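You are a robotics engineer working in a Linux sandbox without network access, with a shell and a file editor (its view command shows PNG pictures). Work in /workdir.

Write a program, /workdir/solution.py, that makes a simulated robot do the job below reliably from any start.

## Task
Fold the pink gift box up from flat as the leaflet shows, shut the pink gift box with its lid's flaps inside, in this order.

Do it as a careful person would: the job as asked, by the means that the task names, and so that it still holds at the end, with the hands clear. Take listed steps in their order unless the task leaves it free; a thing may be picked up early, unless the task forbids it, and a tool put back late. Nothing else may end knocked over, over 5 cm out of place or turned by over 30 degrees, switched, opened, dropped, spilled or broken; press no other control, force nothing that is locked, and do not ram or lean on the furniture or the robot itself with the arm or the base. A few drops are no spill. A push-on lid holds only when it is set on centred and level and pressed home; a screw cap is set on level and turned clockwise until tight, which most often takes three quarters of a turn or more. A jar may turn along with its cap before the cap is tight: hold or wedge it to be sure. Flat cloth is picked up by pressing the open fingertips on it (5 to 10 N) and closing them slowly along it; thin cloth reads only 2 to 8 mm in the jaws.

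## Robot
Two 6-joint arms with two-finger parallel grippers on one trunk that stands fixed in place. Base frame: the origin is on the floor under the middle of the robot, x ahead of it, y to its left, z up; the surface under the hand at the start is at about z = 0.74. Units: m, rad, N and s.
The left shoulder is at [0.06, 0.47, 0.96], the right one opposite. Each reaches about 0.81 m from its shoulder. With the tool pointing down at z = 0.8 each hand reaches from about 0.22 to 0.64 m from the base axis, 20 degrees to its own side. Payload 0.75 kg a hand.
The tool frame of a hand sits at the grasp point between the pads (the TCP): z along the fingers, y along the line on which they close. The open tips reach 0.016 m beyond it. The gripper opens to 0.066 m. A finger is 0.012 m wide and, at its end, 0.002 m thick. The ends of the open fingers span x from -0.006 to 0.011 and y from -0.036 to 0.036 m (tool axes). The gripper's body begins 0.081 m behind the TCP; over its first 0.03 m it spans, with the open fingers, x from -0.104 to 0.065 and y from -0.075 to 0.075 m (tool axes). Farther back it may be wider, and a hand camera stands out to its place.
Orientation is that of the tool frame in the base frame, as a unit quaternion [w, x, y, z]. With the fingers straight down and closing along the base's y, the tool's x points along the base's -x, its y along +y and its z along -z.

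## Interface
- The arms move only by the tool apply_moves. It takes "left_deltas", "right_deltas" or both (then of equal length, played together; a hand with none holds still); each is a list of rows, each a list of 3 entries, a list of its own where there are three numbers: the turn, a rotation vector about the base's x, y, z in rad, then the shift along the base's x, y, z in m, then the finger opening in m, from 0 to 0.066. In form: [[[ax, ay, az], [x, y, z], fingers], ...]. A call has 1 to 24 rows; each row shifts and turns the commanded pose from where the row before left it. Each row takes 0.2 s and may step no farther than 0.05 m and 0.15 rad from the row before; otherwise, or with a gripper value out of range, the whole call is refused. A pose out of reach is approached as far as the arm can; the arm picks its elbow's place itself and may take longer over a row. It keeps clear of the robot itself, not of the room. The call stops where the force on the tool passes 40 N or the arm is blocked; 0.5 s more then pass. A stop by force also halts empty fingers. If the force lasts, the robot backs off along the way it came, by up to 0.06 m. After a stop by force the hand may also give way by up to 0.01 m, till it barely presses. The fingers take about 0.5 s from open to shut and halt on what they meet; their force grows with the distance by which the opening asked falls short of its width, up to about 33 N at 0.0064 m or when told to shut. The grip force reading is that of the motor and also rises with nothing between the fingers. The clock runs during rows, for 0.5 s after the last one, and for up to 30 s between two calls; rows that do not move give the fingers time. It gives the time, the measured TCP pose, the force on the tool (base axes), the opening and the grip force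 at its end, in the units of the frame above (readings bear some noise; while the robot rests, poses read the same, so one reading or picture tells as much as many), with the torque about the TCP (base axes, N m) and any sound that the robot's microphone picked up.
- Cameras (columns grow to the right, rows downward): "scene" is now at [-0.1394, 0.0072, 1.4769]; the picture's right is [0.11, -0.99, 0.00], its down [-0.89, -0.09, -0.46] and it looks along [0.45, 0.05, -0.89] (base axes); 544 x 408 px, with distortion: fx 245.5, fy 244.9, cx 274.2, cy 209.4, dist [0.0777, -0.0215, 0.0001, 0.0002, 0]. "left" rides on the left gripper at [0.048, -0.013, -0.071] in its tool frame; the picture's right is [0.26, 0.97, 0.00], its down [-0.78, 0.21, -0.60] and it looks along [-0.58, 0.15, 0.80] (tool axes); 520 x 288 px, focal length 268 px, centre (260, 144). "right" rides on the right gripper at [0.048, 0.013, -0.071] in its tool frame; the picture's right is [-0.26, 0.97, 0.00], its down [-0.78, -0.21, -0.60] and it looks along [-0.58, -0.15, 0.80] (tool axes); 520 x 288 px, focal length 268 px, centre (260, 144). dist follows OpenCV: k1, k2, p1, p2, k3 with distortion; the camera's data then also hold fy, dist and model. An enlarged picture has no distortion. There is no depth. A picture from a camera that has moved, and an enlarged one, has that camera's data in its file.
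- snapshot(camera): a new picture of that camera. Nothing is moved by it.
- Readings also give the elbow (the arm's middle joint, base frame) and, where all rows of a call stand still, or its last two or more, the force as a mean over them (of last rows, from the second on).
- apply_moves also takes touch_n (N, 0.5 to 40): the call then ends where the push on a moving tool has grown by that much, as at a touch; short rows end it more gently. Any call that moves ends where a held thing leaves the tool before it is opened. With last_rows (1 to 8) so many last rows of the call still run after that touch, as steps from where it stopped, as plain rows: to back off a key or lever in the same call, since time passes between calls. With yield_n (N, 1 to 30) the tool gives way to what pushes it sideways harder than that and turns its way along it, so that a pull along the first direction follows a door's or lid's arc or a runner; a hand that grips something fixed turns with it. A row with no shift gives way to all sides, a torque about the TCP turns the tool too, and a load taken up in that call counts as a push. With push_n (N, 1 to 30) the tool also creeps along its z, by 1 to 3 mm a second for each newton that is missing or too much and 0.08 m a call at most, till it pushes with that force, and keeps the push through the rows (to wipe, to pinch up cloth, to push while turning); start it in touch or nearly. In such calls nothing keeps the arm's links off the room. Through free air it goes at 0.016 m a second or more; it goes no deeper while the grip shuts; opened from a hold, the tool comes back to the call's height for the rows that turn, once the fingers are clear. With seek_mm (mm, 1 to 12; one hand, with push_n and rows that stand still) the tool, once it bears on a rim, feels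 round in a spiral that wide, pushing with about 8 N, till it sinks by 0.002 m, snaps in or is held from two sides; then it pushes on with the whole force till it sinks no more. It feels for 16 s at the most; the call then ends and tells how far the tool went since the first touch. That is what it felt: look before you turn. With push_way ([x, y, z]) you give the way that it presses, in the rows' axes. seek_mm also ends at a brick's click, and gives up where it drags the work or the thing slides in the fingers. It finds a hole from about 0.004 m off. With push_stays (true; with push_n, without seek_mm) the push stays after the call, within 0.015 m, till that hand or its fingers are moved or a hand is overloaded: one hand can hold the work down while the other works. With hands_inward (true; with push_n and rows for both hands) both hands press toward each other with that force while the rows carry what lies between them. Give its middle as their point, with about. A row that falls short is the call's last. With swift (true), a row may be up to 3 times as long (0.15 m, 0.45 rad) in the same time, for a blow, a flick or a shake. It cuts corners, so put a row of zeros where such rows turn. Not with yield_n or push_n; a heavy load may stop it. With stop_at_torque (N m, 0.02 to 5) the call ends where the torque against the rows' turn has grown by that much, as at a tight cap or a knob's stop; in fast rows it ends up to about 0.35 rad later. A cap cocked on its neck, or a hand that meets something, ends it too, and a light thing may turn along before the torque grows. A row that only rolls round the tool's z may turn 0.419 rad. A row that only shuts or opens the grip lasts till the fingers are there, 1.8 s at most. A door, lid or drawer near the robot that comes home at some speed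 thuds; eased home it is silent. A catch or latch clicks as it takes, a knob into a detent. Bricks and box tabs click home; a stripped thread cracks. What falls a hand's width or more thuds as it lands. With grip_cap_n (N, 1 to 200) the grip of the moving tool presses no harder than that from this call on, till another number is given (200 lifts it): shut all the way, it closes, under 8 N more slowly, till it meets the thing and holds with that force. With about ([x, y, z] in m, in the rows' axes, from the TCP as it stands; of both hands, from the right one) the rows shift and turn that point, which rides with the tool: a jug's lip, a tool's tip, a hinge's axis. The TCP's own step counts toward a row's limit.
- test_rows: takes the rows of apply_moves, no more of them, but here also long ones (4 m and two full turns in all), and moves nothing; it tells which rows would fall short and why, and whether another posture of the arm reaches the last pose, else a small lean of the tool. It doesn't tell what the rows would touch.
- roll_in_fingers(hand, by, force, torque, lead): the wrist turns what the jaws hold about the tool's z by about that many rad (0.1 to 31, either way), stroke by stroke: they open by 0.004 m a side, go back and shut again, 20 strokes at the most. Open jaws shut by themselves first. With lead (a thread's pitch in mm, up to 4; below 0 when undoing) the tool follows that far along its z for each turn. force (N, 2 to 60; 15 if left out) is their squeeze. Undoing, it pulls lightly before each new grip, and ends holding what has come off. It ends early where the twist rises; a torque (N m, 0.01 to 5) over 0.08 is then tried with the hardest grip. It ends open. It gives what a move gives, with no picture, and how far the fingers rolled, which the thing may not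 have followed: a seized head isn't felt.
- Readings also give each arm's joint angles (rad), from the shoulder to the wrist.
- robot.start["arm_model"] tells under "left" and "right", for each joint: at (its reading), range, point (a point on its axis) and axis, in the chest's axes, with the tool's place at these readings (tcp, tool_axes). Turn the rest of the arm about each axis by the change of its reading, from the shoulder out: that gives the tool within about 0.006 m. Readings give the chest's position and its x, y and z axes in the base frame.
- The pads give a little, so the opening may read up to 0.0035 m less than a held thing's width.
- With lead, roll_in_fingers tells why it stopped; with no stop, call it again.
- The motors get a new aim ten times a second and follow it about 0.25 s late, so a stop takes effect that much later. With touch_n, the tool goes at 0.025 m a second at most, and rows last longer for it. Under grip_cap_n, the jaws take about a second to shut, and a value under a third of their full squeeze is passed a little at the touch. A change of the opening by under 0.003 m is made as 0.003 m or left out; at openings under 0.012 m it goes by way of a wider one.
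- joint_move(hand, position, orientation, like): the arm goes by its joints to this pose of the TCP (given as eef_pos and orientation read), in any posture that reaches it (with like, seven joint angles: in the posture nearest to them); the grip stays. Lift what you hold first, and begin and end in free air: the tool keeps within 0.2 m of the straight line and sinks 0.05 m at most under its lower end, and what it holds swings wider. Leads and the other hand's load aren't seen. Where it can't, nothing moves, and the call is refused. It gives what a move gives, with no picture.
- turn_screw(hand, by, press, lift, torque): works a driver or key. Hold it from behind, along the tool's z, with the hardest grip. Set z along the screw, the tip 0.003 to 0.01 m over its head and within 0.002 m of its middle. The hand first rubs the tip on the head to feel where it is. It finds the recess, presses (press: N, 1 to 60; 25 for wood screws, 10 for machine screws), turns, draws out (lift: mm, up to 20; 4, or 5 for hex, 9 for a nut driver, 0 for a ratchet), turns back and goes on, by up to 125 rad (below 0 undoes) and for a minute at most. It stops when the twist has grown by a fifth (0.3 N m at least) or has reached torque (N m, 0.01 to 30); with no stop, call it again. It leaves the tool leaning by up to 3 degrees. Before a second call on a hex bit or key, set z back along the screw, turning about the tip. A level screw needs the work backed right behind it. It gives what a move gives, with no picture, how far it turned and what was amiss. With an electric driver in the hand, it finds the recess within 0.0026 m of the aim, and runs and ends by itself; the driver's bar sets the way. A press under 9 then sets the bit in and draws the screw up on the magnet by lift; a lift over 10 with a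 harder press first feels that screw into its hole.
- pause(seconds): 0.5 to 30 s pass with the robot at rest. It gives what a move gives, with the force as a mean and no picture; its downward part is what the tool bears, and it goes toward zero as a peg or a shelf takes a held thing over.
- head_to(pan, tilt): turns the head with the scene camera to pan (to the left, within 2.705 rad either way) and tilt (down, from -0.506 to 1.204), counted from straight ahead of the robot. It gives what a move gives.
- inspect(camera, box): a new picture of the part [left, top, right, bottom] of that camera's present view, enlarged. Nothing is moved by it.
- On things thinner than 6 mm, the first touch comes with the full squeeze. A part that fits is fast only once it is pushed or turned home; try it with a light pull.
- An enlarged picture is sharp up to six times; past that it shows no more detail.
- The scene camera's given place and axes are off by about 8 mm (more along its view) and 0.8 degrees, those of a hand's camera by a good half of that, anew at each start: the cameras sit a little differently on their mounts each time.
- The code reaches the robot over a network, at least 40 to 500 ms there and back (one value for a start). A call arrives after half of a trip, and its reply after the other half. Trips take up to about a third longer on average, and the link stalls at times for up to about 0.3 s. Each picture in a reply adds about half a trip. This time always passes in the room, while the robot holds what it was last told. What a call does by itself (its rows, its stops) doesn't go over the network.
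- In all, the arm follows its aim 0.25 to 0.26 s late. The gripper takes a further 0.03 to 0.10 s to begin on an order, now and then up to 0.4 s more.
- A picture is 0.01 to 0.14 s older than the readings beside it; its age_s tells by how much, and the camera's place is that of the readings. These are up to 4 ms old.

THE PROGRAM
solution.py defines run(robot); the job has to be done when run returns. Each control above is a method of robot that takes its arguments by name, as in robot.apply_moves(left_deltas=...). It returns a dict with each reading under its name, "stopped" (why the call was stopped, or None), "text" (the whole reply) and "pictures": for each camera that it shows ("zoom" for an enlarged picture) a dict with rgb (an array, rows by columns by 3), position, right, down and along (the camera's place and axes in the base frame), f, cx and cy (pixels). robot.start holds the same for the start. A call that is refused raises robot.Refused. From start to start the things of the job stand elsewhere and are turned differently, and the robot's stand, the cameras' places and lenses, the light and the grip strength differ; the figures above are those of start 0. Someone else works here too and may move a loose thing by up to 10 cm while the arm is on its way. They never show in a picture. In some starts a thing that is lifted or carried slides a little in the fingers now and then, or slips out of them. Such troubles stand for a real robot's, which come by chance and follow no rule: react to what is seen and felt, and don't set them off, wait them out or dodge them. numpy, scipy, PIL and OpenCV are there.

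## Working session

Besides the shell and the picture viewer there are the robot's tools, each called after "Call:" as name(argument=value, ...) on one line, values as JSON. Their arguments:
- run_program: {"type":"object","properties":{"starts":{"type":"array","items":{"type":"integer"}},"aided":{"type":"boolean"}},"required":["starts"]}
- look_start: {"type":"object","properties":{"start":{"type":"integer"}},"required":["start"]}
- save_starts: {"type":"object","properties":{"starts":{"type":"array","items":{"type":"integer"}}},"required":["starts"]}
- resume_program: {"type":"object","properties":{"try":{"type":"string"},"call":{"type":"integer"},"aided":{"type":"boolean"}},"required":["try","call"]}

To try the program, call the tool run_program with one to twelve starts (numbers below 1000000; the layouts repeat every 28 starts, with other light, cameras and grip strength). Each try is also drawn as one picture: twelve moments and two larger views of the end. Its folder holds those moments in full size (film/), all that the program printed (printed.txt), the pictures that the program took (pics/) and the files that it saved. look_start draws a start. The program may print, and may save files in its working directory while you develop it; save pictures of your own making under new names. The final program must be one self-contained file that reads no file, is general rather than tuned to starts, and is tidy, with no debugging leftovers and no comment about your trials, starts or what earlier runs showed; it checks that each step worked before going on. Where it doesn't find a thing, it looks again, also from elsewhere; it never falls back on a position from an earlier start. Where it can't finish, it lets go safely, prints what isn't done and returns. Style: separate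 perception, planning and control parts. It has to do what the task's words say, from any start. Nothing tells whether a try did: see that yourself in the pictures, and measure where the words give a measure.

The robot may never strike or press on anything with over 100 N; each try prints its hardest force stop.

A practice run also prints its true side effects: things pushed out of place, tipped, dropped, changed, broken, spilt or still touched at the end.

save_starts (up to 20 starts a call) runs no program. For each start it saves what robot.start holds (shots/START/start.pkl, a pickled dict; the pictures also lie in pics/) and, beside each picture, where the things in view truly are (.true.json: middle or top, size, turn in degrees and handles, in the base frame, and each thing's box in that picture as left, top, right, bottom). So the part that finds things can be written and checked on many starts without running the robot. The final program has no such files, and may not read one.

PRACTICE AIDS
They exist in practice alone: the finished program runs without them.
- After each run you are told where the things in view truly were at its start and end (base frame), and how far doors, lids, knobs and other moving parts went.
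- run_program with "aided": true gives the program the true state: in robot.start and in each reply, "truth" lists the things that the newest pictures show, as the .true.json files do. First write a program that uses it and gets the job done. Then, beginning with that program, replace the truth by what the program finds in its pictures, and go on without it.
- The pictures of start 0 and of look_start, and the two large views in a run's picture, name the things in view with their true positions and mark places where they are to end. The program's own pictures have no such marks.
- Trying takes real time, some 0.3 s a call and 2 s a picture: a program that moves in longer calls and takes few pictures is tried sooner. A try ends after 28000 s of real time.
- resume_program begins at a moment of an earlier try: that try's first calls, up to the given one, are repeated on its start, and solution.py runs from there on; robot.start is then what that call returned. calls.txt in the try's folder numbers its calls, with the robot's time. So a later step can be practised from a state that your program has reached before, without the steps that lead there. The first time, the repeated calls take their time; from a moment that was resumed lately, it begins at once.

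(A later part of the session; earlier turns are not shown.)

Call:
run_program(starts=[20,21,22,23,24,25,26,27,86,101], aided=false)

```text
start 20: the program ran to its end; ended at 1051 s after 568 calls; force stops 0; side effects: none; picture: runs/095_start20/film.png
truly, at the start (base frame, m): pink gift box middle [0.446, -0.005, 0.741], turned 179.0 degrees; pink gift box right lid wing middle [0.341, -0.198, 0.741], turned to 0.0 degrees (shut 90.0, open 0.0); pink gift box lid middle [0.444, -0.196, 0.741], turned to -0.0 degrees (shut 90.0, open 0.0); pink gift box inner wall middle [0.447, 0.143, 0.741], turned to 0.0 degrees (shut 90.0, open 0.0); pink gift box right back ear middle [0.332, -0.101, 0.741], turned to 0.0 degrees (shut 90.0, open 0.0); pink gift box wall top middle [0.447, 0.118, 0.741], turned to -0.0 degrees (shut 90.0, open 0.0); pink gift box lid flap middle [0.443, -0.285, 0.741], turned to 0.0 degrees (shut 90.0, open 0.0); pink gift box right front ear middle [0.334, 0.097, 0.741], turned to 0.0 degrees (shut 90.0, open 0.0); pink gift box front wall middle [0.447, 0.094, 0.741], turned to -0.0 degrees (shut 90.0, open 0.0); pink gift box back wall middle [0.445, -0.103, 0.741], turned to -0.0 degrees (shut 90.0, open 0.0); pink gift box left lid wing middle [0.547, -0.2, 0.741], turned to 0.0 degrees (shut 90.0, open 0.0); pink gift box right side middle [0.333, -0.004, 0.741], turned to 0.0 degrees (shut 90.0, open 0.0); pink gift box left front ear middle [0.56, 0.094, 0.741], turned to -0.0 degrees (shut 90.0, open 0.0); pink gift box left back ear middle [0.558, -0.103, 0.741], turned to 0.0 degrees (shut 90.0, open 0.0); pink gift box left side middle [0.559, -0.006, 0.741], turned to 0.0 degrees (shut 90.0, open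 0.0); leaflet middle [0.727, 0.05, 0.873], turned -87.0 degrees
truly, at the end (base frame, m): pink gift box middle [0.417, -0.013, 0.741], turned 180.0 degrees; pink gift box wall top middle [0.417, 0.061, 0.784], turned to 93.1 degrees (shut 90.0, open 0.0); pink gift box front wall middle [0.417, 0.064, 0.763], turned to 89.3 degrees (shut 90.0, open 0.0); pink gift box inner wall middle [0.417, 0.057, 0.763], turned to 85.9 degrees (shut 90.0, open 0.0); pink gift box lid flap middle [0.417, 0.053, 0.761], turned to 84.3 degrees (shut 90.0, open 0.0); pink gift box back wall middle [0.417, -0.09, 0.763], turned to 87.3 degrees (shut 90.0, open 0.0); pink gift box right back ear middle [0.35, -0.086, 0.763], turned to 89.4 degrees (shut 90.0, open 0.0); pink gift box lid middle [0.417, -0.02, 0.781], turned to 95.2 degrees (shut 90.0, open 0.0); pink gift box right side middle [0.325, -0.012, 0.763], turned to 89.6 degrees (shut 90.0, open 0.0); pink gift box right lid wing middle [0.332, -0.017, 0.765], turned to 98.4 degrees (shut 90.0, open 0.0); pink gift box left lid wing middle [0.502, -0.018, 0.765], turned to 98.6 degrees (shut 90.0, open 0.0); pink gift box left side middle [0.509, -0.013, 0.763], turned to 89.6 degrees (shut 90.0, open 0.0); leaflet middle [0.727, 0.05, 0.873], turned -87.0 degrees; blue vent cap middle [0.495, 0.56, 0.748], turned -90.0 degrees; refill bottle middle [0.585, 0.56, 0.767], turned -90.0 degrees
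truly, parts that move: pink gift box right lid wing turns from 90 (shut) to 0 (open) degrees: 0 at the start, -1.5 to 172 on the way, 98.4 at the end; pink gift box lid turns from 90 (shut) to 0 (open) degrees: -0 at the start, -1.8 to 95.2 on the way, 95.2 at the end; pink gift box inner wall turns from 90 (shut) to 0 (open) degrees: 0 at the start, 0 to 110.8 on the way, 85.9 at the end; pink gift box right back ear turns from 90 (shut) to 0 (open) degrees: 0 at the start, -0.1 to 150.7 on the way, 89.4 at the end; pink gift box wall top turns from 90 (shut) to 0 (open) degrees: -0 at the start, -0.2 to 98.5 on the way, 93.1 at the end; pink gift box lid flap turns from 90 (shut) to 0 (open) degrees: 0 at the start, 0 to 118.9 on the way, 84.3 at the end; pink gift box right front ear turns from 90 (shut) to 0 (open) degrees: 0 at the start, -0.2 to 153.3 on the way, 89.5 at the end; pink gift box front wall turns from 90 (shut) to 0 (open) degrees: -0 at the start, -1.3 to 91.2 on the way, 89.3 at the end
Done: the box is folded up and its lid is shut.

start 21: the program ran to its end; ended at 1293 s after 653 calls; force stops 1, the hardest at 40 N; side effects: none; picture: runs/095_start21/film.png
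truly, at the start (base frame, m): pink gift box middle [0.459, -0.029, 0.741], turned 25.0 degrees; pink gift box left side middle [0.357, -0.077, 0.741], turned to 0.0 degrees (shut 90.0, open 0.0); pink gift box left front ear middle [0.399, -0.168, 0.741], turned to -0.0 degrees (shut 90.0, open 0.0); pink gift box left back ear middle [0.316, 0.012, 0.741], turned to 0.0 degrees (shut 90.0, open 0.0); pink gift box front wall middle [0.501, -0.118, 0.741], turned to -0.0 degrees (shut 90.0, open 0.0); pink gift box wall top middle [0.511, -0.141, 0.741], turned to 0.0 degrees (shut 90.0, open 0.0); pink gift box inner wall middle [0.522, -0.163, 0.741], turned to 0.0 degrees (shut 90.0, open 0.0); pink gift box back wall middle [0.418, 0.06, 0.741], turned to -0.0 degrees (shut 90.0, open 0.0); pink gift box left lid wing middle [0.284, 0.103, 0.741], turned to 0.0 degrees (shut 90.0, open 0.0); pink gift box lid middle [0.379, 0.144, 0.741], turned to 0.0 degrees (shut 90.0, open 0.0); pink gift box lid flap middle [0.341, 0.224, 0.741], turned to 0.0 degrees (shut 90.0, open 0.0); pink gift box right side middle [0.562, 0.019, 0.741], turned to 0.0 degrees (shut 90.0, open 0.0); pink gift box right front ear middle [0.604, -0.072, 0.741], turned to -0.0 degrees (shut 90.0, open 0.0); pink gift box right lid wing middle [0.471, 0.19, 0.741], turned to 0.0 degrees (shut 90.0, open 0.0); pink gift box right back ear middle [0.52, 0.107, 0.741], turned to 0.0 degrees (shut 90.0, open 0.0)
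truly, at the end (base frame, m): pink gift box middle [0.418, 0.004, 0.741], turned -4.0 degrees; pink gift box wall top middle [0.413, -0.07, 0.784], turned to 93.3 degrees (shut 90.0, open 0.0); pink gift box front wall middle [0.413, -0.073, 0.763], turned to 89.3 degrees (shut 90.0, open 0.0); pink gift box inner wall middle [0.413, -0.066, 0.763], turned to 85.7 degrees (shut 90.0, open 0.0); pink gift box lid flap middle [0.414, -0.062, 0.765], turned to 85.6 degrees (shut 90.0, open 0.0); pink gift box left back ear middle [0.355, 0.081, 0.763], turned to 89.3 degrees (shut 90.0, open 0.0); pink gift box back wall middle [0.423, 0.081, 0.763], turned to 87.2 degrees (shut 90.0, open 0.0); pink gift box lid middle [0.418, 0.011, 0.783], turned to 93.9 degrees (shut 90.0, open 0.0); pink gift box left lid wing middle [0.334, 0.013, 0.767], turned to 98.8 degrees (shut 90.0, open 0.0); pink gift box left side middle [0.326, 0.009, 0.763], turned to 89.5 degrees (shut 90.0, open 0.0); pink gift box right lid wing middle [0.502, 0.003, 0.767], turned to 99.0 degrees (shut 90.0, open 0.0); pink gift box right side middle [0.509, -0.002, 0.763], turned to 89.5 degrees (shut 90.0, open 0.0); blue vent cap middle [0.495, 0.56, 0.748], turned -90.0 degrees; refill bottle middle [0.585, 0.56, 0.767], turned -90.0 degrees; leaflet middle [0.74, -0.006, 0.873], turned -88.0 degrees
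truly, parts that move: pink gift box left side turns from 90 (shut) to 0 (open) degrees: 0 at the start, 0 to 134.2 on the way, 89.5 at the end; pink gift box left front ear turns from 90 (shut) to 0 (open) degrees: -0 at the start, -0.2 to 152.4 on the way, 89.5 at the end; pink gift box left back ear turns from 90 (shut) to 0 (open) degrees: 0 at the start, 0 to 151.4 on the way, 89.3 at the end; pink gift box front wall turns from 90 (shut) to 0 (open) degrees: -0 at the start, -1.8 to 91.4 on the way, 89.3 at the end; pink gift box wall top turns from 90 (shut) to 0 (open) degrees: 0 at the start, -0.2 to 98.2 on the way, 93.3 at the end; pink gift box inner wall turns from 90 (shut) to 0 (open) degrees: 0 at the start, 0 to 111.6 on the way, 85.7 at the end; pink gift box back wall turns from 90 (shut) to 0 (open) degrees: -0 at the start, -2.1 to 90.6 on the way, 87.2 at the end; pink gift box left lid wing turns from 90 (shut) to 0 (open) degrees: 0 at the start, -1.5 to 172 on the way, 98.8 at the end
While rolling the front wall in: a move was stopped in row 5 (left hand): the force on the tool passed its limit at 40 N.
Done: the box is folded up and its lid is shut.

start 22: the program ran to its end; ended at 1090 s after 570 calls; force stops 0; side effects: none; picture: runs/095_start22/film.png
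truly, at the start (base frame, m): pink gift box middle [0.464, -0.035, 0.741], turned 25.0 degrees; pink gift box left lid wing middle [0.288, 0.097, 0.741], turned to 0.0 degrees (shut 90.0, open 0.0); pink gift box lid middle [0.382, 0.138, 0.741], turned to 0.0 degrees (shut 90.0, open 0.0); pink gift box back wall middle [0.422, 0.054, 0.741], turned to -0.0 degrees (shut 90.0, open 0.0); pink gift box lid flap middle [0.345, 0.219, 0.741], turned to 0.0 degrees (shut 90.0, open 0.0); pink gift box left back ear middle [0.32, 0.006, 0.741], turned to 0.0 degrees (shut 90.0, open 0.0); pink gift box right lid wing middle [0.475, 0.185, 0.741], turned to 0.0 degrees (shut 90.0, open 0.0); pink gift box left side middle [0.361, -0.083, 0.741], turned to 0.0 degrees (shut 90.0, open 0.0); pink gift box left front ear middle [0.404, -0.174, 0.741], turned to -0.0 degrees (shut 90.0, open 0.0); pink gift box right back ear middle [0.524, 0.101, 0.741], turned to 0.0 degrees (shut 90.0, open 0.0); pink gift box front wall middle [0.505, -0.124, 0.741], turned to -0.0 degrees (shut 90.0, open 0.0); pink gift box wall top middle [0.516, -0.146, 0.741], turned to 0.0 degrees (shut 90.0, open 0.0); pink gift box right side middle [0.566, 0.013, 0.741], turned to 0.0 degrees (shut 90.0, open 0.0); pink gift box inner wall middle [0.526, -0.168, 0.741], turned to 0.0 degrees (shut 90.0, open 0.0); pink gift box right front ear middle [0.609, -0.078, 0.741], turned to -0.0 degrees (shut 90.0, open 0.0); leaflet middle [0.745, 0.03, 0.873], turned -91.0 degrees
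truly, at the end (base frame, m): pink gift box middle [0.415, 0.003, 0.741], turned -2.0 degrees; pink gift box wall top middle [0.412, -0.07, 0.784], turned to 92.0 degrees (shut 90.0, open 0.0); pink gift box front wall middle [0.412, -0.074, 0.763], turned to 89.3 degrees (shut 90.0, open 0.0); pink gift box inner wall middle [0.413, -0.067, 0.763], turned to 87.1 degrees (shut 90.0, open 0.0); pink gift box lid flap middle [0.413, -0.062, 0.764], turned to 85.6 degrees (shut 90.0, open 0.0); pink gift box back wall middle [0.417, 0.081, 0.763], turned to 87.2 degrees (shut 90.0, open 0.0); pink gift box left back ear middle [0.349, 0.079, 0.763], turned to 89.3 degrees (shut 90.0, open 0.0); pink gift box lid middle [0.415, 0.01, 0.783], turned to 94.0 degrees (shut 90.0, open 0.0); pink gift box left lid wing middle [0.33, 0.01, 0.767], turned to 98.8 degrees (shut 90.0, open 0.0); pink gift box left side middle [0.323, 0.006, 0.763], turned to 89.3 degrees (shut 90.0, open 0.0); pink gift box right lid wing middle [0.499, 0.005, 0.767], turned to 99.0 degrees (shut 90.0, open 0.0); pink gift box right side middle [0.506, 0.0, 0.763], turned to 89.4 degrees (shut 90.0, open 0.0); blue vent cap middle [0.495, 0.56, 0.748], turned -90.0 degrees; refill bottle middle [0.585, 0.56, 0.767], turned -90.0 degrees; leaflet middle [0.745, 0.03, 0.873], turned -91.0 degrees
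truly, parts that move: pink gift box left lid wing turns from 90 (shut) to 0 (open) degrees: 0 at the start, -1.5 to 172 on the way, 98.8 at the end; pink gift box lid turns from 90 (shut) to 0 (open) degrees: 0 at the start, -1.7 to 94 on the way, 94 at the end; pink gift box back wall turns from 90 (shut) to 0 (open) degrees: -0 at the start, -1.1 to 90.6 on the way, 87.2 at the end; pink gift box lid flap turns from 90 (shut) to 0 (open) degrees: 0 at the start, 0 to 118.7 on the way, 85.6 at the end; pink gift box left back ear turns from 90 (shut) to 0 (open) degrees: 0 at the start, 0 to 152.2 on the way, 89.3 at the end; pink gift box right lid wing turns from 90 (shut) to 0 (open) degrees: 0 at the start, -0.1 to 172 on the way, 99 at the end; pink gift box left side turns from 90 (shut) to 0 (open) degrees: 0 at the start, 0 to 133.4 on the way, 89.3 at the end; pink gift box left front ear turns from 90 (shut) to 0 (open) degrees: -0 at the start, -0.1 to 149.2 on the way, 89.5 at the end
Done: the box is folded up and its lid is shut.

start 23: the program ran to its end; ended at 1324 s after 590 calls; force stops 0; side effects: none; picture: runs/095_start23/film.png
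truly, at the start (base frame, m): pink gift box middle [0.461, -0.057, 0.741], turned 25.0 degrees; pink gift box left lid wing middle [0.287, 0.076, 0.741], turned to 0.0 degrees (shut 90.0, open 0.0); pink gift box lid middle [0.382, 0.117, 0.741], turned to 0.0 degrees (shut 90.0, open 0.0); pink gift box back wall middle [0.42, 0.032, 0.741], turned to -0.0 degrees (shut 90.0, open 0.0); pink gift box left back ear middle [0.318, -0.015, 0.741], turned to 0.0 degrees (shut 90.0, open 0.0); pink gift box left front ear middle [0.4, -0.195, 0.741], turned to -0.0 degrees (shut 90.0, open 0.0); pink gift box lid flap middle [0.345, 0.197, 0.741], turned to 0.0 degrees (shut 90.0, open 0.0); pink gift box left side middle [0.358, -0.104, 0.741], turned to 0.0 degrees (shut 90.0, open 0.0); pink gift box right lid wing middle [0.474, 0.162, 0.741], turned to 0.0 degrees (shut 90.0, open 0.0); pink gift box right back ear middle [0.523, 0.078, 0.741], turned to 0.0 degrees (shut 90.0, open 0.0); pink gift box wall top middle [0.512, -0.169, 0.741], turned to 0.0 degrees (shut 90.0, open 0.0); pink gift box front wall middle [0.502, -0.147, 0.741], turned to -0.0 degrees (shut 90.0, open 0.0); pink gift box inner wall middle [0.523, -0.192, 0.741], turned to 0.0 degrees (shut 90.0, open 0.0); pink gift box right side middle [0.564, -0.01, 0.741], turned to 0.0 degrees (shut 90.0, open 0.0); pink gift box right front ear middle [0.606, -0.102, 0.741], turned to -0.0 degrees (shut 90.0, open 0.0); leaflet middle [0.741, 0.02, 0.873], turned -90.0 degrees
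truly, at the end (base frame, m): pink gift box middle [0.417, 0.011, 0.741], turned -2.0 degrees; pink gift box wall top middle [0.415, -0.063, 0.784], turned to 92.0 degrees (shut 90.0, open 0.0); pink gift box front wall middle [0.414, -0.066, 0.763], turned to 89.3 degrees (shut 90.0, open 0.0); pink gift box inner wall middle [0.415, -0.059, 0.763], turned to 87.0 degrees (shut 90.0, open 0.0); pink gift box left front ear middle [0.35, -0.061, 0.763], turned to 89.5 degrees (shut 90.0, open 0.0); pink gift box lid flap middle [0.415, -0.054, 0.762], turned to 84.9 degrees (shut 90.0, open 0.0); pink gift box left back ear middle [0.352, 0.086, 0.763], turned to 89.4 degrees (shut 90.0, open 0.0); pink gift box back wall middle [0.419, 0.088, 0.763], turned to 87.3 degrees (shut 90.0, open 0.0); pink gift box lid middle [0.417, 0.018, 0.782], turned to 94.7 degrees (shut 90.0, open 0.0); pink gift box left side middle [0.325, 0.013, 0.763], turned to 89.5 degrees (shut 90.0, open 0.0); pink gift box left lid wing middle [0.332, 0.018, 0.766], turned to 99.4 degrees (shut 90.0, open 0.0); pink gift box right lid wing middle [0.501, 0.013, 0.766], turned to 99.4 degrees (shut 90.0, open 0.0); pink gift box right side middle [0.508, 0.008, 0.763], turned to 89.5 degrees (shut 90.0, open 0.0); blue vent cap middle [0.495, 0.56, 0.748], turned -90.0 degrees; refill bottle middle [0.585, 0.56, 0.767], turned -90.0 degrees; leaflet middle [0.741, 0.02, 0.873], turned -90.0 degrees
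truly, parts that move: pink gift box left lid wing turns from 90 (shut) to 0 (open) degrees: 0 at the start, -1.5 to 172 on the way, 99.4 at the end; pink gift box lid turns from 90 (shut) to 0 (open) degrees: 0 at the start, -1.7 to 94.7 on the way, 94.7 at the end; pink gift box back wall turns from 90 (shut) to 0 (open) degrees: -0 at the start, -1.4 to 90.6 on the way, 87.3 at the end; pink gift box left back ear turns from 90 (shut) to 0 (open) degrees: 0 at the start, -0.2 to 153.3 on the way, 89.4 at the end; pink gift box left front ear turns from 90 (shut) to 0 (open) degrees: -0 at the start, -0.2 to 151.7 on the way, 89.5 at the end; pink gift box lid flap turns from 90 (shut) to 0 (open) degrees: 0 at the start, 0 to 117.7 on the way, 84.9 at the end; pink gift box left side turns from 90 (shut) to 0 (open) degrees: 0 at the start, 0 to 134.3 on the way, 89.5 at the end; pink gift box right lid wing turns from 90 (shut) to 0 (open) degrees: 0 at the start, -0.1 to 172 on the way, 99.4 at the end
Done: the box is folded up and its lid is shut.

start 24: the program ran to its end; ended at 1030 s after 566 calls; force stops 0; side effects: none; picture: runs/095_start24/film.png
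truly, at the start (base frame, m): pink gift box middle [0.464, 0.009, 0.741], turned -6.0 degrees; pink gift box left lid wing middle [0.382, 0.213, 0.741], turned to 0.0 degrees (shut 90.0, open 0.0); pink gift box lid middle [0.484, 0.2, 0.741], turned to 0.0 degrees (shut 90.0, open 0.0); pink gift box left back ear middle [0.362, 0.118, 0.741], turned to 0.0 degrees (shut 90.0, open 0.0); pink gift box lid flap middle [0.493, 0.288, 0.741], turned to 0.0 degrees (shut 90.0, open 0.0); pink gift box back wall middle [0.474, 0.107, 0.741], turned to -0.0 degrees (shut 90.0, open 0.0); pink gift box right lid wing middle [0.587, 0.191, 0.741], turned to 0.0 degrees (shut 90.0, open 0.0); pink gift box left side middle [0.351, 0.021, 0.741], turned to 0.0 degrees (shut 90.0, open 0.0); pink gift box left front ear middle [0.341, -0.079, 0.741], turned to 0.0 degrees (shut 90.0, open 0.0); pink gift box right back ear middle [0.586, 0.095, 0.741], turned to 0.0 degrees (shut 90.0, open 0.0); pink gift box inner wall middle [0.449, -0.138, 0.741], turned to 0.0 degrees (shut 90.0, open 0.0); pink gift box wall top middle [0.451, -0.113, 0.741], turned to -0.0 degrees (shut 90.0, open 0.0); pink gift box front wall middle [0.454, -0.088, 0.741], turned to -0.0 degrees (shut 90.0, open 0.0); pink gift box right side middle [0.577, -0.003, 0.741], turned to 0.0 degrees (shut 90.0, open 0.0); pink gift box right front ear middle [0.566, -0.102, 0.741], turned to -0.0 degrees (shut 90.0, open 0.0); leaflet middle [0.744, 0.017, 0.873], turned -91.0 degrees
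truly, at the end (base frame, m): pink gift box middle [0.419, 0.012, 0.741], turned -1.0 degrees; pink gift box wall top middle [0.418, -0.062, 0.785], turned to 84.3 degrees (shut 90.0, open 0.0); pink gift box front wall middle [0.418, -0.065, 0.763], turned to 89.3 degrees (shut 90.0, open 0.0); pink gift box left front ear middle [0.353, -0.061, 0.763], turned to 89.5 degrees (shut 90.0, open 0.0); pink gift box inner wall middle [0.418, -0.058, 0.764], turned to 94.7 degrees (shut 90.0, open 0.0); pink gift box lid flap middle [0.418, -0.054, 0.765], turned to 85.7 degrees (shut 90.0, open 0.0); pink gift box left back ear middle [0.352, 0.086, 0.763], turned to 89.3 degrees (shut 90.0, open 0.0); pink gift box back wall middle [0.42, 0.089, 0.763], turned to 87.2 degrees (shut 90.0, open 0.0); pink gift box lid middle [0.419, 0.019, 0.783], turned to 93.9 degrees (shut 90.0, open 0.0); pink gift box left side middle [0.327, 0.013, 0.763], turned to 89.3 degrees (shut 90.0, open 0.0); pink gift box left lid wing middle [0.334, 0.017, 0.767], turned to 98.2 degrees (shut 90.0, open 0.0); pink gift box right lid wing middle [0.503, 0.015, 0.767], turned to 98.3 degrees (shut 90.0, open 0.0); pink gift box right side middle [0.51, 0.011, 0.763], turned to 89.3 degrees (shut 90.0, open 0.0); blue vent cap middle [0.495, 0.56, 0.748], turned -90.0 degrees; refill bottle middle [0.585, 0.56, 0.767], turned -90.0 degrees; leaflet middle [0.744, 0.017, 0.873], turned -91.0 degrees
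truly, parts that move: pink gift box left lid wing turns from 90 (shut) to 0 (open) degrees: 0 at the start, -1.4 to 172 on the way, 98.2 at the end; pink gift box lid turns from 90 (shut) to 0 (open) degrees: 0 at the start, -1.6 to 93.9 on the way, 93.9 at the end; pink gift box left back ear turns from 90 (shut) to 0 (open) degrees: 0 at the start, 0 to 151 on the way, 89.3 at the end; pink gift box lid flap turns from 90 (shut) to 0 (open) degrees: 0 at the start, 0 to 118.4 on the way, 85.7 at the end; pink gift box back wall turns from 90 (shut) to 0 (open) degrees: -0 at the start, -2 to 90.6 on the way, 87.2 at the end; pink gift box right lid wing turns from 90 (shut) to 0 (open) degrees: 0 at the start, -0.1 to 172 on the way, 98.3 at the end; pink gift box left side turns from 90 (shut) to 0 (open) degrees: 0 at the start, 0 to 134 on the way, 89.3 at the end; pink gift box left front ear turns from 90 (shut) to 0 (open) degrees: 0 at the start, -0.1 to 151.6 on the way, 89.5 at the end
Done: the box is folded up and its lid is shut.

start 25: the program ran to its end; ended at 1069 s after 563 calls; force stops 1, the hardest at 40 N; side effects: none; picture: runs/095_start25/film.png
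truly, at the start (base frame, m): pink gift box middle [0.466, -0.114, 0.741], turned 22.0 degrees; pink gift box lid middle [0.395, 0.064, 0.741], turned to 0.0 degrees (shut 90.0, open 0.0); pink gift box left lid wing middle [0.298, 0.028, 0.741], turned to 0.0 degrees (shut 90.0, open 0.0); pink gift box back wall middle [0.43, -0.023, 0.741], turned to -0.0 degrees (shut 90.0, open 0.0); pink gift box left back ear middle [0.325, -0.065, 0.741], turned to 0.0 degrees (shut 90.0, open 0.0); pink gift box lid flap middle [0.362, 0.146, 0.741], turned to 0.0 degrees (shut 90.0, open 0.0); pink gift box right lid wing middle [0.49, 0.105, 0.741], turned to 0.0 degrees (shut 90.0, open 0.0); pink gift box right back ear middle [0.535, 0.019, 0.741], turned to 0.0 degrees (shut 90.0, open 0.0); pink gift box left side middle [0.361, -0.156, 0.741], turned to 0.0 degrees (shut 90.0, open 0.0); pink gift box left front ear middle [0.399, -0.249, 0.741], turned to -0.0 degrees (shut 90.0, open 0.0); pink gift box inner wall middle [0.521, -0.251, 0.741], turned to 0.0 degrees (shut 90.0, open 0.0); pink gift box wall top middle [0.512, -0.228, 0.741], turned to 0.0 degrees (shut 90.0, open 0.0); pink gift box front wall middle [0.503, -0.205, 0.741], turned to -0.0 degrees (shut 90.0, open 0.0); pink gift box right side middle [0.571, -0.072, 0.741], turned to 0.0 degrees (shut 90.0, open 0.0); pink gift box right front ear middle [0.609, -0.165, 0.741], turned to 0.0 degrees (shut 90.0, open 0.0); leaflet middle [0.741, -0.03, 0.873], turned -90.0 degrees
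truly, at the end (base frame, m): pink gift box middle [0.417, 0.015, 0.741], turned -1.0 degrees; pink gift box wall top middle [0.415, -0.059, 0.784], turned to 90.7 degrees (shut 90.0, open 0.0); pink gift box front wall middle [0.415, -0.062, 0.763], turned to 89.3 degrees (shut 90.0, open 0.0); pink gift box left front ear middle [0.351, -0.058, 0.763], turned to 89.5 degrees (shut 90.0, open 0.0); pink gift box inner wall middle [0.416, -0.055, 0.763], turned to 88.3 degrees (shut 90.0, open 0.0); pink gift box lid flap middle [0.416, -0.051, 0.765], turned to 85.8 degrees (shut 90.0, open 0.0); pink gift box back wall middle [0.418, 0.092, 0.763], turned to 87.2 degrees (shut 90.0, open 0.0); pink gift box left back ear middle [0.35, 0.089, 0.763], turned to 89.3 degrees (shut 90.0, open 0.0); pink gift box lid middle [0.417, 0.022, 0.783], turned to 93.7 degrees (shut 90.0, open 0.0); pink gift box left lid wing middle [0.332, 0.02, 0.767], turned to 98.5 degrees (shut 90.0, open 0.0); pink gift box left side middle [0.325, 0.016, 0.763], turned to 89.3 degrees (shut 90.0, open 0.0); pink gift box right lid wing middle [0.501, 0.018, 0.767], turned to 98.6 degrees (shut 90.0, open 0.0); pink gift box right side middle [0.508, 0.013, 0.763], turned to 89.3 degrees (shut 90.0, open 0.0); blue vent cap middle [0.495, 0.51, 0.748], turned -90.0 degrees; refill bottle middle [0.585, 0.51, 0.767], turned -90.0 degrees; leaflet middle [0.741, -0.03, 0.873], turned -90.0 degrees
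truly, parts that move: pink gift box lid turns from 90 (shut) to 0 (open) degrees: 0 at the start, -1.7 to 93.7 on the way, 93.7 at the end; pink gift box left lid wing turns from 90 (shut) to 0 (open) degrees: 0 at the start, -1.5 to 172 on the way, 98.5 at the end; pink gift box back wall turns from 90 (shut) to 0 (open) degrees: -0 at the start, -1.9 to 90.6 on the way, 87.2 at the end; pink gift box left back ear turns from 90 (shut) to 0 (open) degrees: 0 at the start, 0 to 152.1 on the way, 89.3 at the end; pink gift box lid flap turns from 90 (shut) to 0 (open) degrees: 0 at the start, 0 to 118.9 on the way, 85.8 at the end; pink gift box right lid wing turns from 90 (shut) to 0 (open) degrees: 0 at the start, -0.2 to 172 on the way, 98.6 at the end; pink gift box right back ear turns from 90 (shut) to 0 (open) degrees: 0 at the start, -1 to 148.7 on the way, 89.3 at the end; pink gift box left side turns from 90 (shut) to 0 (open) degrees: 0 at the start, 0 to 133.7 on the way, 89.3 at the end
While rolling the front wall in: a move was stopped in row 4 (left hand): the force on the tool passed its limit at 40 N.
Done: the box is folded up and its lid is shut.

start 26: the program ran to its end; ended at 1047 s after 565 calls; force stops 0; side effects: none; picture: runs/095_start26/film.png
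truly, at the start (base frame, m): pink gift box middle [0.477, -0.097, 0.741], turned -5.0 degrees; pink gift box inner wall middle [0.465, -0.244, 0.741], turned to 0.0 degrees (shut 90.0, open 0.0); pink gift box wall top middle [0.467, -0.22, 0.741], turned to -0.0 degrees (shut 90.0, open 0.0); pink gift box front wall middle [0.469, -0.195, 0.741], turned to -0.0 degrees (shut 90.0, open 0.0); pink gift box left front ear middle [0.356, -0.187, 0.741], turned to -0.0 degrees (shut 90.0, open 0.0); pink gift box right front ear middle [0.581, -0.207, 0.741], turned to -0.0 degrees (shut 90.0, open 0.0); pink gift box left lid wing middle [0.391, 0.105, 0.741], turned to 0.0 degrees (shut 90.0, open 0.0); pink gift box left side middle [0.365, -0.087, 0.741], turned to 0.0 degrees (shut 90.0, open 0.0); pink gift box left back ear middle [0.373, 0.01, 0.741], turned to 0.0 degrees (shut 90.0, open 0.0); pink gift box lid middle [0.494, 0.094, 0.741], turned to 0.0 degrees (shut 90.0, open 0.0); pink gift box right side middle [0.59, -0.107, 0.741], turned to 0.0 degrees (shut 90.0, open 0.0); pink gift box back wall middle [0.486, 0.001, 0.741], turned to -0.0 degrees (shut 90.0, open 0.0); pink gift box lid flap middle [0.502, 0.182, 0.741], turned to 0.0 degrees (shut 90.0, open 0.0); pink gift box right lid wing middle [0.597, 0.087, 0.741], turned to 0.0 degrees (shut 90.0, open 0.0); pink gift box right back ear middle [0.598, -0.01, 0.741], turned to 0.0 degrees (shut 90.0, open 0.0); leaflet middle [0.741, -0.08, 0.873], turned -90.0 degrees
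truly, at the end (base frame, m): pink gift box middle [0.413, 0.01, 0.741], turned -1.0 degrees; pink gift box wall top middle [0.412, -0.064, 0.784], turned to 91.9 degrees (shut 90.0, open 0.0); pink gift box front wall middle [0.412, -0.067, 0.763], turned to 89.3 degrees (shut 90.0, open 0.0); pink gift box inner wall middle [0.412, -0.06, 0.763], turned to 87.1 degrees (shut 90.0, open 0.0); pink gift box lid flap middle [0.412, -0.055, 0.764], turned to 85.4 degrees (shut 90.0, open 0.0); pink gift box back wall middle [0.415, 0.088, 0.763], turned to 87.2 degrees (shut 90.0, open 0.0); pink gift box left back ear middle [0.348, 0.085, 0.763], turned to 89.3 degrees (shut 90.0, open 0.0); pink gift box lid middle [0.413, 0.017, 0.783], turned to 94.2 degrees (shut 90.0, open 0.0); pink gift box left side middle [0.322, 0.012, 0.763], turned to 89.4 degrees (shut 90.0, open 0.0); pink gift box left lid wing middle [0.329, 0.017, 0.767], turned to 98.4 degrees (shut 90.0, open 0.0); pink gift box right lid wing middle [0.498, 0.013, 0.767], turned to 98.7 degrees (shut 90.0, open 0.0); pink gift box right side middle [0.505, 0.008, 0.763], turned to 89.4 degrees (shut 90.0, open 0.0); blue vent cap middle [0.495, 0.46, 0.748], turned -90.0 degrees; refill bottle middle [0.585, 0.46, 0.767], turned -90.0 degrees; leaflet middle [0.741, -0.08, 0.873], turned -90.0 degrees; parts block middle [0.53, 0.56, 0.763], turned -90.0 degrees
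truly, parts that move: pink gift box inner wall turns from 90 (shut) to 0 (open) degrees: 0 at the start, 0 to 110.7 on the way, 87.1 at the end; pink gift box wall top turns from 90 (shut) to 0 (open) degrees: -0 at the start, -0.3 to 98.1 on the way, 91.9 at the end; pink gift box front wall turns from 90 (shut) to 0 (open) degrees: -0 at the start, -1.8 to 91.4 on the way, 89.3 at the end; pink gift box left front ear turns from 90 (shut) to 0 (open) degrees: -0 at the start, -0.1 to 153.1 on the way, 89.5 at the end; pink gift box right front ear turns from 90 (shut) to 0 (open) degrees: -0 at the start, -1.2 to 149.6 on the way, 89.5 at the end; pink gift box left lid wing turns from 90 (shut) to 0 (open) degrees: 0 at the start, -1.5 to 172 on the way, 98.4 at the end; pink gift box left side turns from 90 (shut) to 0 (open) degrees: 0 at the start, 0 to 133.4 on the way, 89.4 at the end; pink gift box left back ear turns from 90 (shut) to 0 (open) degrees: 0 at the start, 0 to 151.8 on the way, 89.3 at the end
Done: the box is folded up and its lid is shut.

start 27: the program ran to its end; ended at 1156 s after 589 calls; force stops 0; side effects: none; picture: runs/095_start27/film.png
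truly, at the start (base frame, m): pink gift box middle [0.482, -0.023, 0.741], turned 19.0 degrees; pink gift box left lid wing middle [0.322, 0.127, 0.741], turned to 0.0 degrees (shut 90.0, open 0.0); pink gift box left back ear middle [0.344, 0.033, 0.741], turned to 0.0 degrees (shut 90.0, open 0.0); pink gift box lid middle [0.42, 0.158, 0.741], turned to 0.0 degrees (shut 90.0, open 0.0); pink gift box back wall middle [0.45, 0.07, 0.741], turned to 0.0 degrees (shut 90.0, open 0.0); pink gift box left side middle [0.375, -0.059, 0.741], turned to 0.0 degrees (shut 90.0, open 0.0); pink gift box lid flap middle [0.392, 0.242, 0.741], turned to 0.0 degrees (shut 90.0, open 0.0); pink gift box left front ear middle [0.407, -0.154, 0.741], turned to -0.0 degrees (shut 90.0, open 0.0); pink gift box right lid wing middle [0.517, 0.194, 0.741], turned to 0.0 degrees (shut 90.0, open 0.0); pink gift box right back ear middle [0.557, 0.106, 0.741], turned to 0.0 degrees (shut 90.0, open 0.0); pink gift box front wall middle [0.514, -0.116, 0.741], turned to -0.0 degrees (shut 90.0, open 0.0); pink gift box wall top middle [0.522, -0.14, 0.741], turned to 0.0 degrees (shut 90.0, open 0.0); pink gift box right side middle [0.589, 0.014, 0.741], turned to 0.0 degrees (shut 90.0, open 0.0); pink gift box inner wall middle [0.529, -0.163, 0.741], turned to 0.0 degrees (shut 90.0, open 0.0); pink gift box right front ear middle [0.621, -0.082, 0.741], turned to 0.0 degrees (shut 90.0, open 0.0); leaflet middle [0.744, -0.008, 0.873], turned -89.0 degrees
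truly, at the end (base frame, m): pink gift box middle [0.416, 0.011, 0.741], turned 0.0 degrees; pink gift box wall top middle [0.416, -0.063, 0.784], turned to 91.3 degrees (shut 90.0, open 0.0); pink gift box front wall middle [0.416, -0.066, 0.763], turned to 89.3 degrees (shut 90.0, open 0.0); pink gift box left front ear middle [0.352, -0.063, 0.763], turned to 89.5 degrees (shut 90.0, open 0.0); pink gift box inner wall middle [0.416, -0.059, 0.763], turned to 87.7 degrees (shut 90.0, open 0.0); pink gift box lid flap middle [0.416, -0.055, 0.765], turned to 85.8 degrees (shut 90.0, open 0.0); pink gift box back wall middle [0.416, 0.088, 0.763], turned to 87.2 degrees (shut 90.0, open 0.0); pink gift box left back ear middle [0.348, 0.084, 0.763], turned to 89.3 degrees (shut 90.0, open 0.0); pink gift box lid middle [0.416, 0.018, 0.783], turned to 93.7 degrees (shut 90.0, open 0.0); pink gift box left lid wing middle [0.331, 0.015, 0.767], turned to 98.7 degrees (shut 90.0, open 0.0); pink gift box left side middle [0.324, 0.01, 0.763], turned to 89.2 degrees (shut 90.0, open 0.0); pink gift box right lid wing middle [0.5, 0.015, 0.767], turned to 99.3 degrees (shut 90.0, open 0.0); pink gift box right side middle [0.508, 0.011, 0.763], turned to 89.2 degrees (shut 90.0, open 0.0); blue vent cap middle [0.495, 0.56, 0.748], turned -90.0 degrees; refill bottle middle [0.585, 0.56, 0.767], turned -90.0 degrees; leaflet middle [0.744, -0.008, 0.873], turned -89.0 degrees
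truly, parts that move: pink gift box left lid wing turns from 90 (shut) to 0 (open) degrees: 0 at the start, -1.4 to 172 on the way, 98.7 at the end; pink gift box left back ear turns from 90 (shut) to 0 (open) degrees: 0 at the start, -0.1 to 151.2 on the way, 89.3 at the end; pink gift box lid turns from 90 (shut) to 0 (open) degrees: 0 at the start, -1.8 to 93.7 on the way, 93.7 at the end; pink gift box back wall turns from 90 (shut) to 0 (open) degrees: 0 at the start, -0.9 to 90.6 on the way, 87.2 at the end; pink gift box left side turns from 90 (shut) to 0 (open) degrees: 0 at the start, -1 to 134.1 on the way, 89.2 at the end; pink gift box lid flap turns from 90 (shut) to 0 (open) degrees: 0 at the start, 0 to 118.1 on the way, 85.8 at the end; pink gift box left front ear turns from 90 (shut) to 0 (open) degrees: -0 at the start, -0.3 to 153.7 on the way, 89.5 at the end; pink gift box right lid wing turns from 90 (shut) to 0 (open) degrees: 0 at the start, -0.1 to 172 on the way, 99.3 at the end
Done: the box is folded up and its lid is shut.

start 86: the program ran to its end; ended at 1088 s after 555 calls; force stops 0; side effects: none; picture: runs/095_start86/film.png
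truly, at the start (base frame, m): pink gift box middle [0.483, -0.078, 0.741], turned -177.0 degrees; pink gift box right front ear middle [0.364, 0.016, 0.741], turned to -0.0 degrees (shut 90.0, open 0.0); pink gift box inner wall middle [0.475, 0.069, 0.741], turned to 0.0 degrees (shut 90.0, open 0.0); pink gift box wall top middle [0.476, 0.045, 0.741], turned to -0.0 degrees (shut 90.0, open 0.0); pink gift box front wall middle [0.477, 0.02, 0.741], turned to -0.0 degrees (shut 90.0, open 0.0); pink gift box right side middle [0.37, -0.084, 0.741], turned to 0.0 degrees (shut 90.0, open 0.0); pink gift box right back ear middle [0.375, -0.182, 0.741], turned to 0.0 degrees (shut 90.0, open 0.0); pink gift box right lid wing middle [0.39, -0.278, 0.741], turned to 0.0 degrees (shut 90.0, open 0.0); pink gift box left front ear middle [0.59, 0.028, 0.741], turned to -0.0 degrees (shut 90.0, open 0.0); pink gift box back wall middle [0.488, -0.176, 0.741], turned to -0.0 degrees (shut 90.0, open 0.0); pink gift box lid middle [0.493, -0.269, 0.741], turned to 0.0 degrees (shut 90.0, open 0.0); pink gift box left side middle [0.596, -0.072, 0.741], turned to 0.0 degrees (shut 90.0, open 0.0); pink gift box lid flap middle [0.498, -0.358, 0.741], turned to 0.0 degrees (shut 90.0, open 0.0); pink gift box left back ear middle [0.601, -0.17, 0.741], turned to 0.0 degrees (shut 90.0, open 0.0); leaflet middle [0.725, -0.051, 0.873], turned -85.0 degrees; pink gift box left lid wing middle [0.596, -0.267, 0.741], turned to 0.0 degrees (shut 90.0, open 0.0)
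truly, at the end (base frame, m): pink gift box middle [0.417, -0.007, 0.741], turned -179.0 degrees; pink gift box wall top middle [0.415, 0.066, 0.784], turned to 91.3 degrees (shut 90.0, open 0.0); pink gift box front wall middle [0.415, 0.07, 0.763], turned to 89.3 degrees (shut 90.0, open 0.0); pink gift box right front ear middle [0.35, 0.065, 0.763], turned to 89.5 degrees (shut 90.0, open 0.0); pink gift box inner wall middle [0.415, 0.063, 0.763], turned to 87.7 degrees (shut 90.0, open 0.0); pink gift box lid flap middle [0.415, 0.058, 0.765], turned to 85.7 degrees (shut 90.0, open 0.0); pink gift box back wall middle [0.419, -0.085, 0.763], turned to 87.2 degrees (shut 90.0, open 0.0); pink gift box right back ear middle [0.351, -0.082, 0.763], turned to 89.3 degrees (shut 90.0, open 0.0); pink gift box lid middle [0.417, -0.014, 0.783], turned to 93.8 degrees (shut 90.0, open 0.0); pink gift box right lid wing middle [0.333, -0.014, 0.767], turned to 99.3 degrees (shut 90.0, open 0.0); pink gift box right side middle [0.325, -0.009, 0.763], turned to 89.3 degrees (shut 90.0, open 0.0); pink gift box left lid wing middle [0.501, -0.01, 0.767], turned to 99.6 degrees (shut 90.0, open 0.0); pink gift box left side middle [0.509, -0.005, 0.763], turned to 89.3 degrees (shut 90.0, open 0.0); blue vent cap middle [0.495, 0.51, 0.748], turned -90.0 degrees; leaflet middle [0.725, -0.051, 0.873], turned -85.0 degrees; refill bottle middle [0.585, 0.51, 0.767], turned -90.0 degrees
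truly, parts that move: pink gift box right front ear turns from 90 (shut) to 0 (open) degrees: -0 at the start, -0.2 to 152.4 on the way, 89.5 at the end; pink gift box inner wall turns from 90 (shut) to 0 (open) degrees: 0 at the start, 0 to 110.7 on the way, 87.7 at the end; pink gift box wall top turns from 90 (shut) to 0 (open) degrees: -0 at the start, -0.2 to 98.8 on the way, 91.3 at the end; pink gift box front wall turns from 90 (shut) to 0 (open) degrees: -0 at the start, -2.5 to 91.5 on the way, 89.3 at the end; pink gift box right side turns from 90 (shut) to 0 (open) degrees: 0 at the start, 0 to 134 on the way, 89.3 at the end; pink gift box right back ear turns from 90 (shut) to 0 (open) degrees: 0 at the start, 0 to 152.8 on the way, 89.3 at the end; pink gift box right lid wing turns from 90 (shut) to 0 (open) degrees: 0 at the start, -1.5 to 172 on the way, 99.3 at the end; pink gift box left front ear turns from 90 (shut) to 0 (open) degrees: -0 at the start, -0.5 to 147.2 on the way, 89.5 at the end
Done: the box is folded up and its lid is shut.

start 101: the program ran to its end; ended at 1060 s after 537 calls; force stops 5, the hardest at 65 N; side effects: none; picture: runs/095_start101/film.png
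truly, at the start (base frame, m): pink gift box middle [0.453, 0.046, 0.741], turned -170.0 degrees; pink gift box right lid wing middle [0.386, -0.163, 0.741], turned to 0.0 degrees (shut 90.0, open 0.0); pink gift box right back ear middle [0.359, -0.07, 0.741], turned to 0.0 degrees (shut 90.0, open 0.0); pink gift box lid middle [0.487, -0.142, 0.741], turned to 0.0 degrees (shut 90.0, open 0.0); pink gift box inner wall middle [0.427, 0.192, 0.741], turned to -0.0 degrees (shut 90.0, open 0.0); pink gift box wall top middle [0.431, 0.168, 0.741], turned to -0.0 degrees (shut 90.0, open 0.0); pink gift box back wall middle [0.471, -0.05, 0.741], turned to -0.0 degrees (shut 90.0, open 0.0); pink gift box front wall middle [0.436, 0.143, 0.741], turned to -0.0 degrees (shut 90.0, open 0.0); pink gift box right front ear middle [0.324, 0.125, 0.741], turned to 0.0 degrees (shut 90.0, open 0.0); pink gift box lid flap middle [0.503, -0.229, 0.741], turned to 0.0 degrees (shut 90.0, open 0.0); pink gift box right side middle [0.342, 0.026, 0.741], turned to 0.0 degrees (shut 90.0, open 0.0); pink gift box left lid wing middle [0.589, -0.126, 0.741], turned to 0.0 degrees (shut 90.0, open 0.0); pink gift box left front ear middle [0.546, 0.165, 0.741], turned to -0.0 degrees (shut 90.0, open 0.0); pink gift box left back ear middle [0.581, -0.03, 0.741], turned to 0.0 degrees (shut 90.0, open 0.0); pink gift box left side middle [0.564, 0.066, 0.741], turned to 0.0 degrees (shut 90.0, open 0.0); leaflet middle [0.712, 0.114, 0.873], turned -93.0 degrees
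truly, at the end (base frame, m): pink gift box middle [0.362, 0.086, 0.742], turned -178.0 degrees; pink gift box wall top middle [0.359, 0.16, 0.785], turned to 80.8 degrees (shut 90.0, open 0.0); pink gift box inner wall middle [0.359, 0.156, 0.764], turned to 98.2 degrees (shut 90.0, open 0.0); pink gift box front wall middle [0.359, 0.163, 0.763], turned to 89.4 degrees (shut 90.0, open 0.0); pink gift box right front ear middle [0.294, 0.157, 0.764], turned to 89.5 degrees (shut 90.0, open 0.0); pink gift box left side middle [0.454, 0.09, 0.763], turned to 89.0 degrees (shut 90.0, open 0.0); pink gift box right side middle [0.27, 0.082, 0.763], turned to 88.8 degrees (shut 90.0, open 0.0); pink gift box left back ear middle [0.433, 0.012, 0.763], turned to 82.1 degrees (shut 90.0, open 0.0); pink gift box right back ear middle [0.297, 0.007, 0.763], turned to 83.1 degrees (shut 90.0, open 0.0); pink gift box back wall middle [0.366, -0.012, 0.742], turned to -0.0 degrees (shut 90.0, open 0.0); pink gift box lid flap middle [0.374, -0.193, 0.742], turned to 1.2 degrees (shut 90.0, open 0.0); pink gift box left lid wing middle [0.454, -0.104, 0.758], turned to 99.6 degrees (shut 90.0, open 0.0); pink gift box lid middle [0.37, -0.105, 0.741], turned to 0.0 degrees (shut 90.0, open 0.0); pink gift box right lid wing middle [0.286, -0.111, 0.758], turned to 99.3 degrees (shut 90.0, open 0.0); leaflet middle [0.712, 0.114, 0.873], turned -93.0 degrees; blue vent cap middle [0.495, 0.56, 0.748], turned -90.0 degrees
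truly, parts that move: pink gift box right lid wing turns from 90 (shut) to 0 (open) degrees: 0 at the start, -1.4 to 172 on the way, 99.3 at the end; pink gift box right back ear turns from 90 (shut) to 0 (open) degrees: 0 at the start, 0 to 151.6 on the way, 83.1 at the end; pink gift box lid turns from 90 (shut) to 0 (open) degrees: 0 at the start, -2 to 11.6 on the way, 0 at the end; pink gift box inner wall turns from 90 (shut) to 0 (open) degrees: -0 at the start, -0 to 110.6 on the way, 98.2 at the end; pink gift box wall top turns from 90 (shut) to 0 (open) degrees: -0 at the start, -0.2 to 98.7 on the way, 80.8 at the end; pink gift box back wall turns from 90 (shut) to 0 (open) degrees: -0 at the start, -1.4 to 5.7 on the way, -0 at the end; pink gift box front wall turns from 90 (shut) to 0 (open) degrees: -0 at the start, -1.3 to 91.6 on the way, 89.4 at the end; pink gift box right front ear turns from 90 (shut) to 0 (open) degrees: 0 at the start, -0.2 to 151.8 on the way, 89.5 at the end
While rolling the front wall in: a move was stopped in row 4 (right hand): the force on the tool passed its limit at 40 N.
While raising the lid's flap: a move was stopped in row 3 (right hand): the force on the tool passed its limit at 40 N.
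While raising the lid's flap: a move was stopped in row 3 (right hand): the force on the tool passed its limit at 58 N.
While raising the lid's flap: a move was stopped in row 3 (right hand): the force on the tool passed its limit at 45 N.
While raising the lid's flap: a move was stopped in row 3 (right hand): the force on the tool passed its limit at 65 N.
Not done: raising the lid's flap, and all that comes after it.
```

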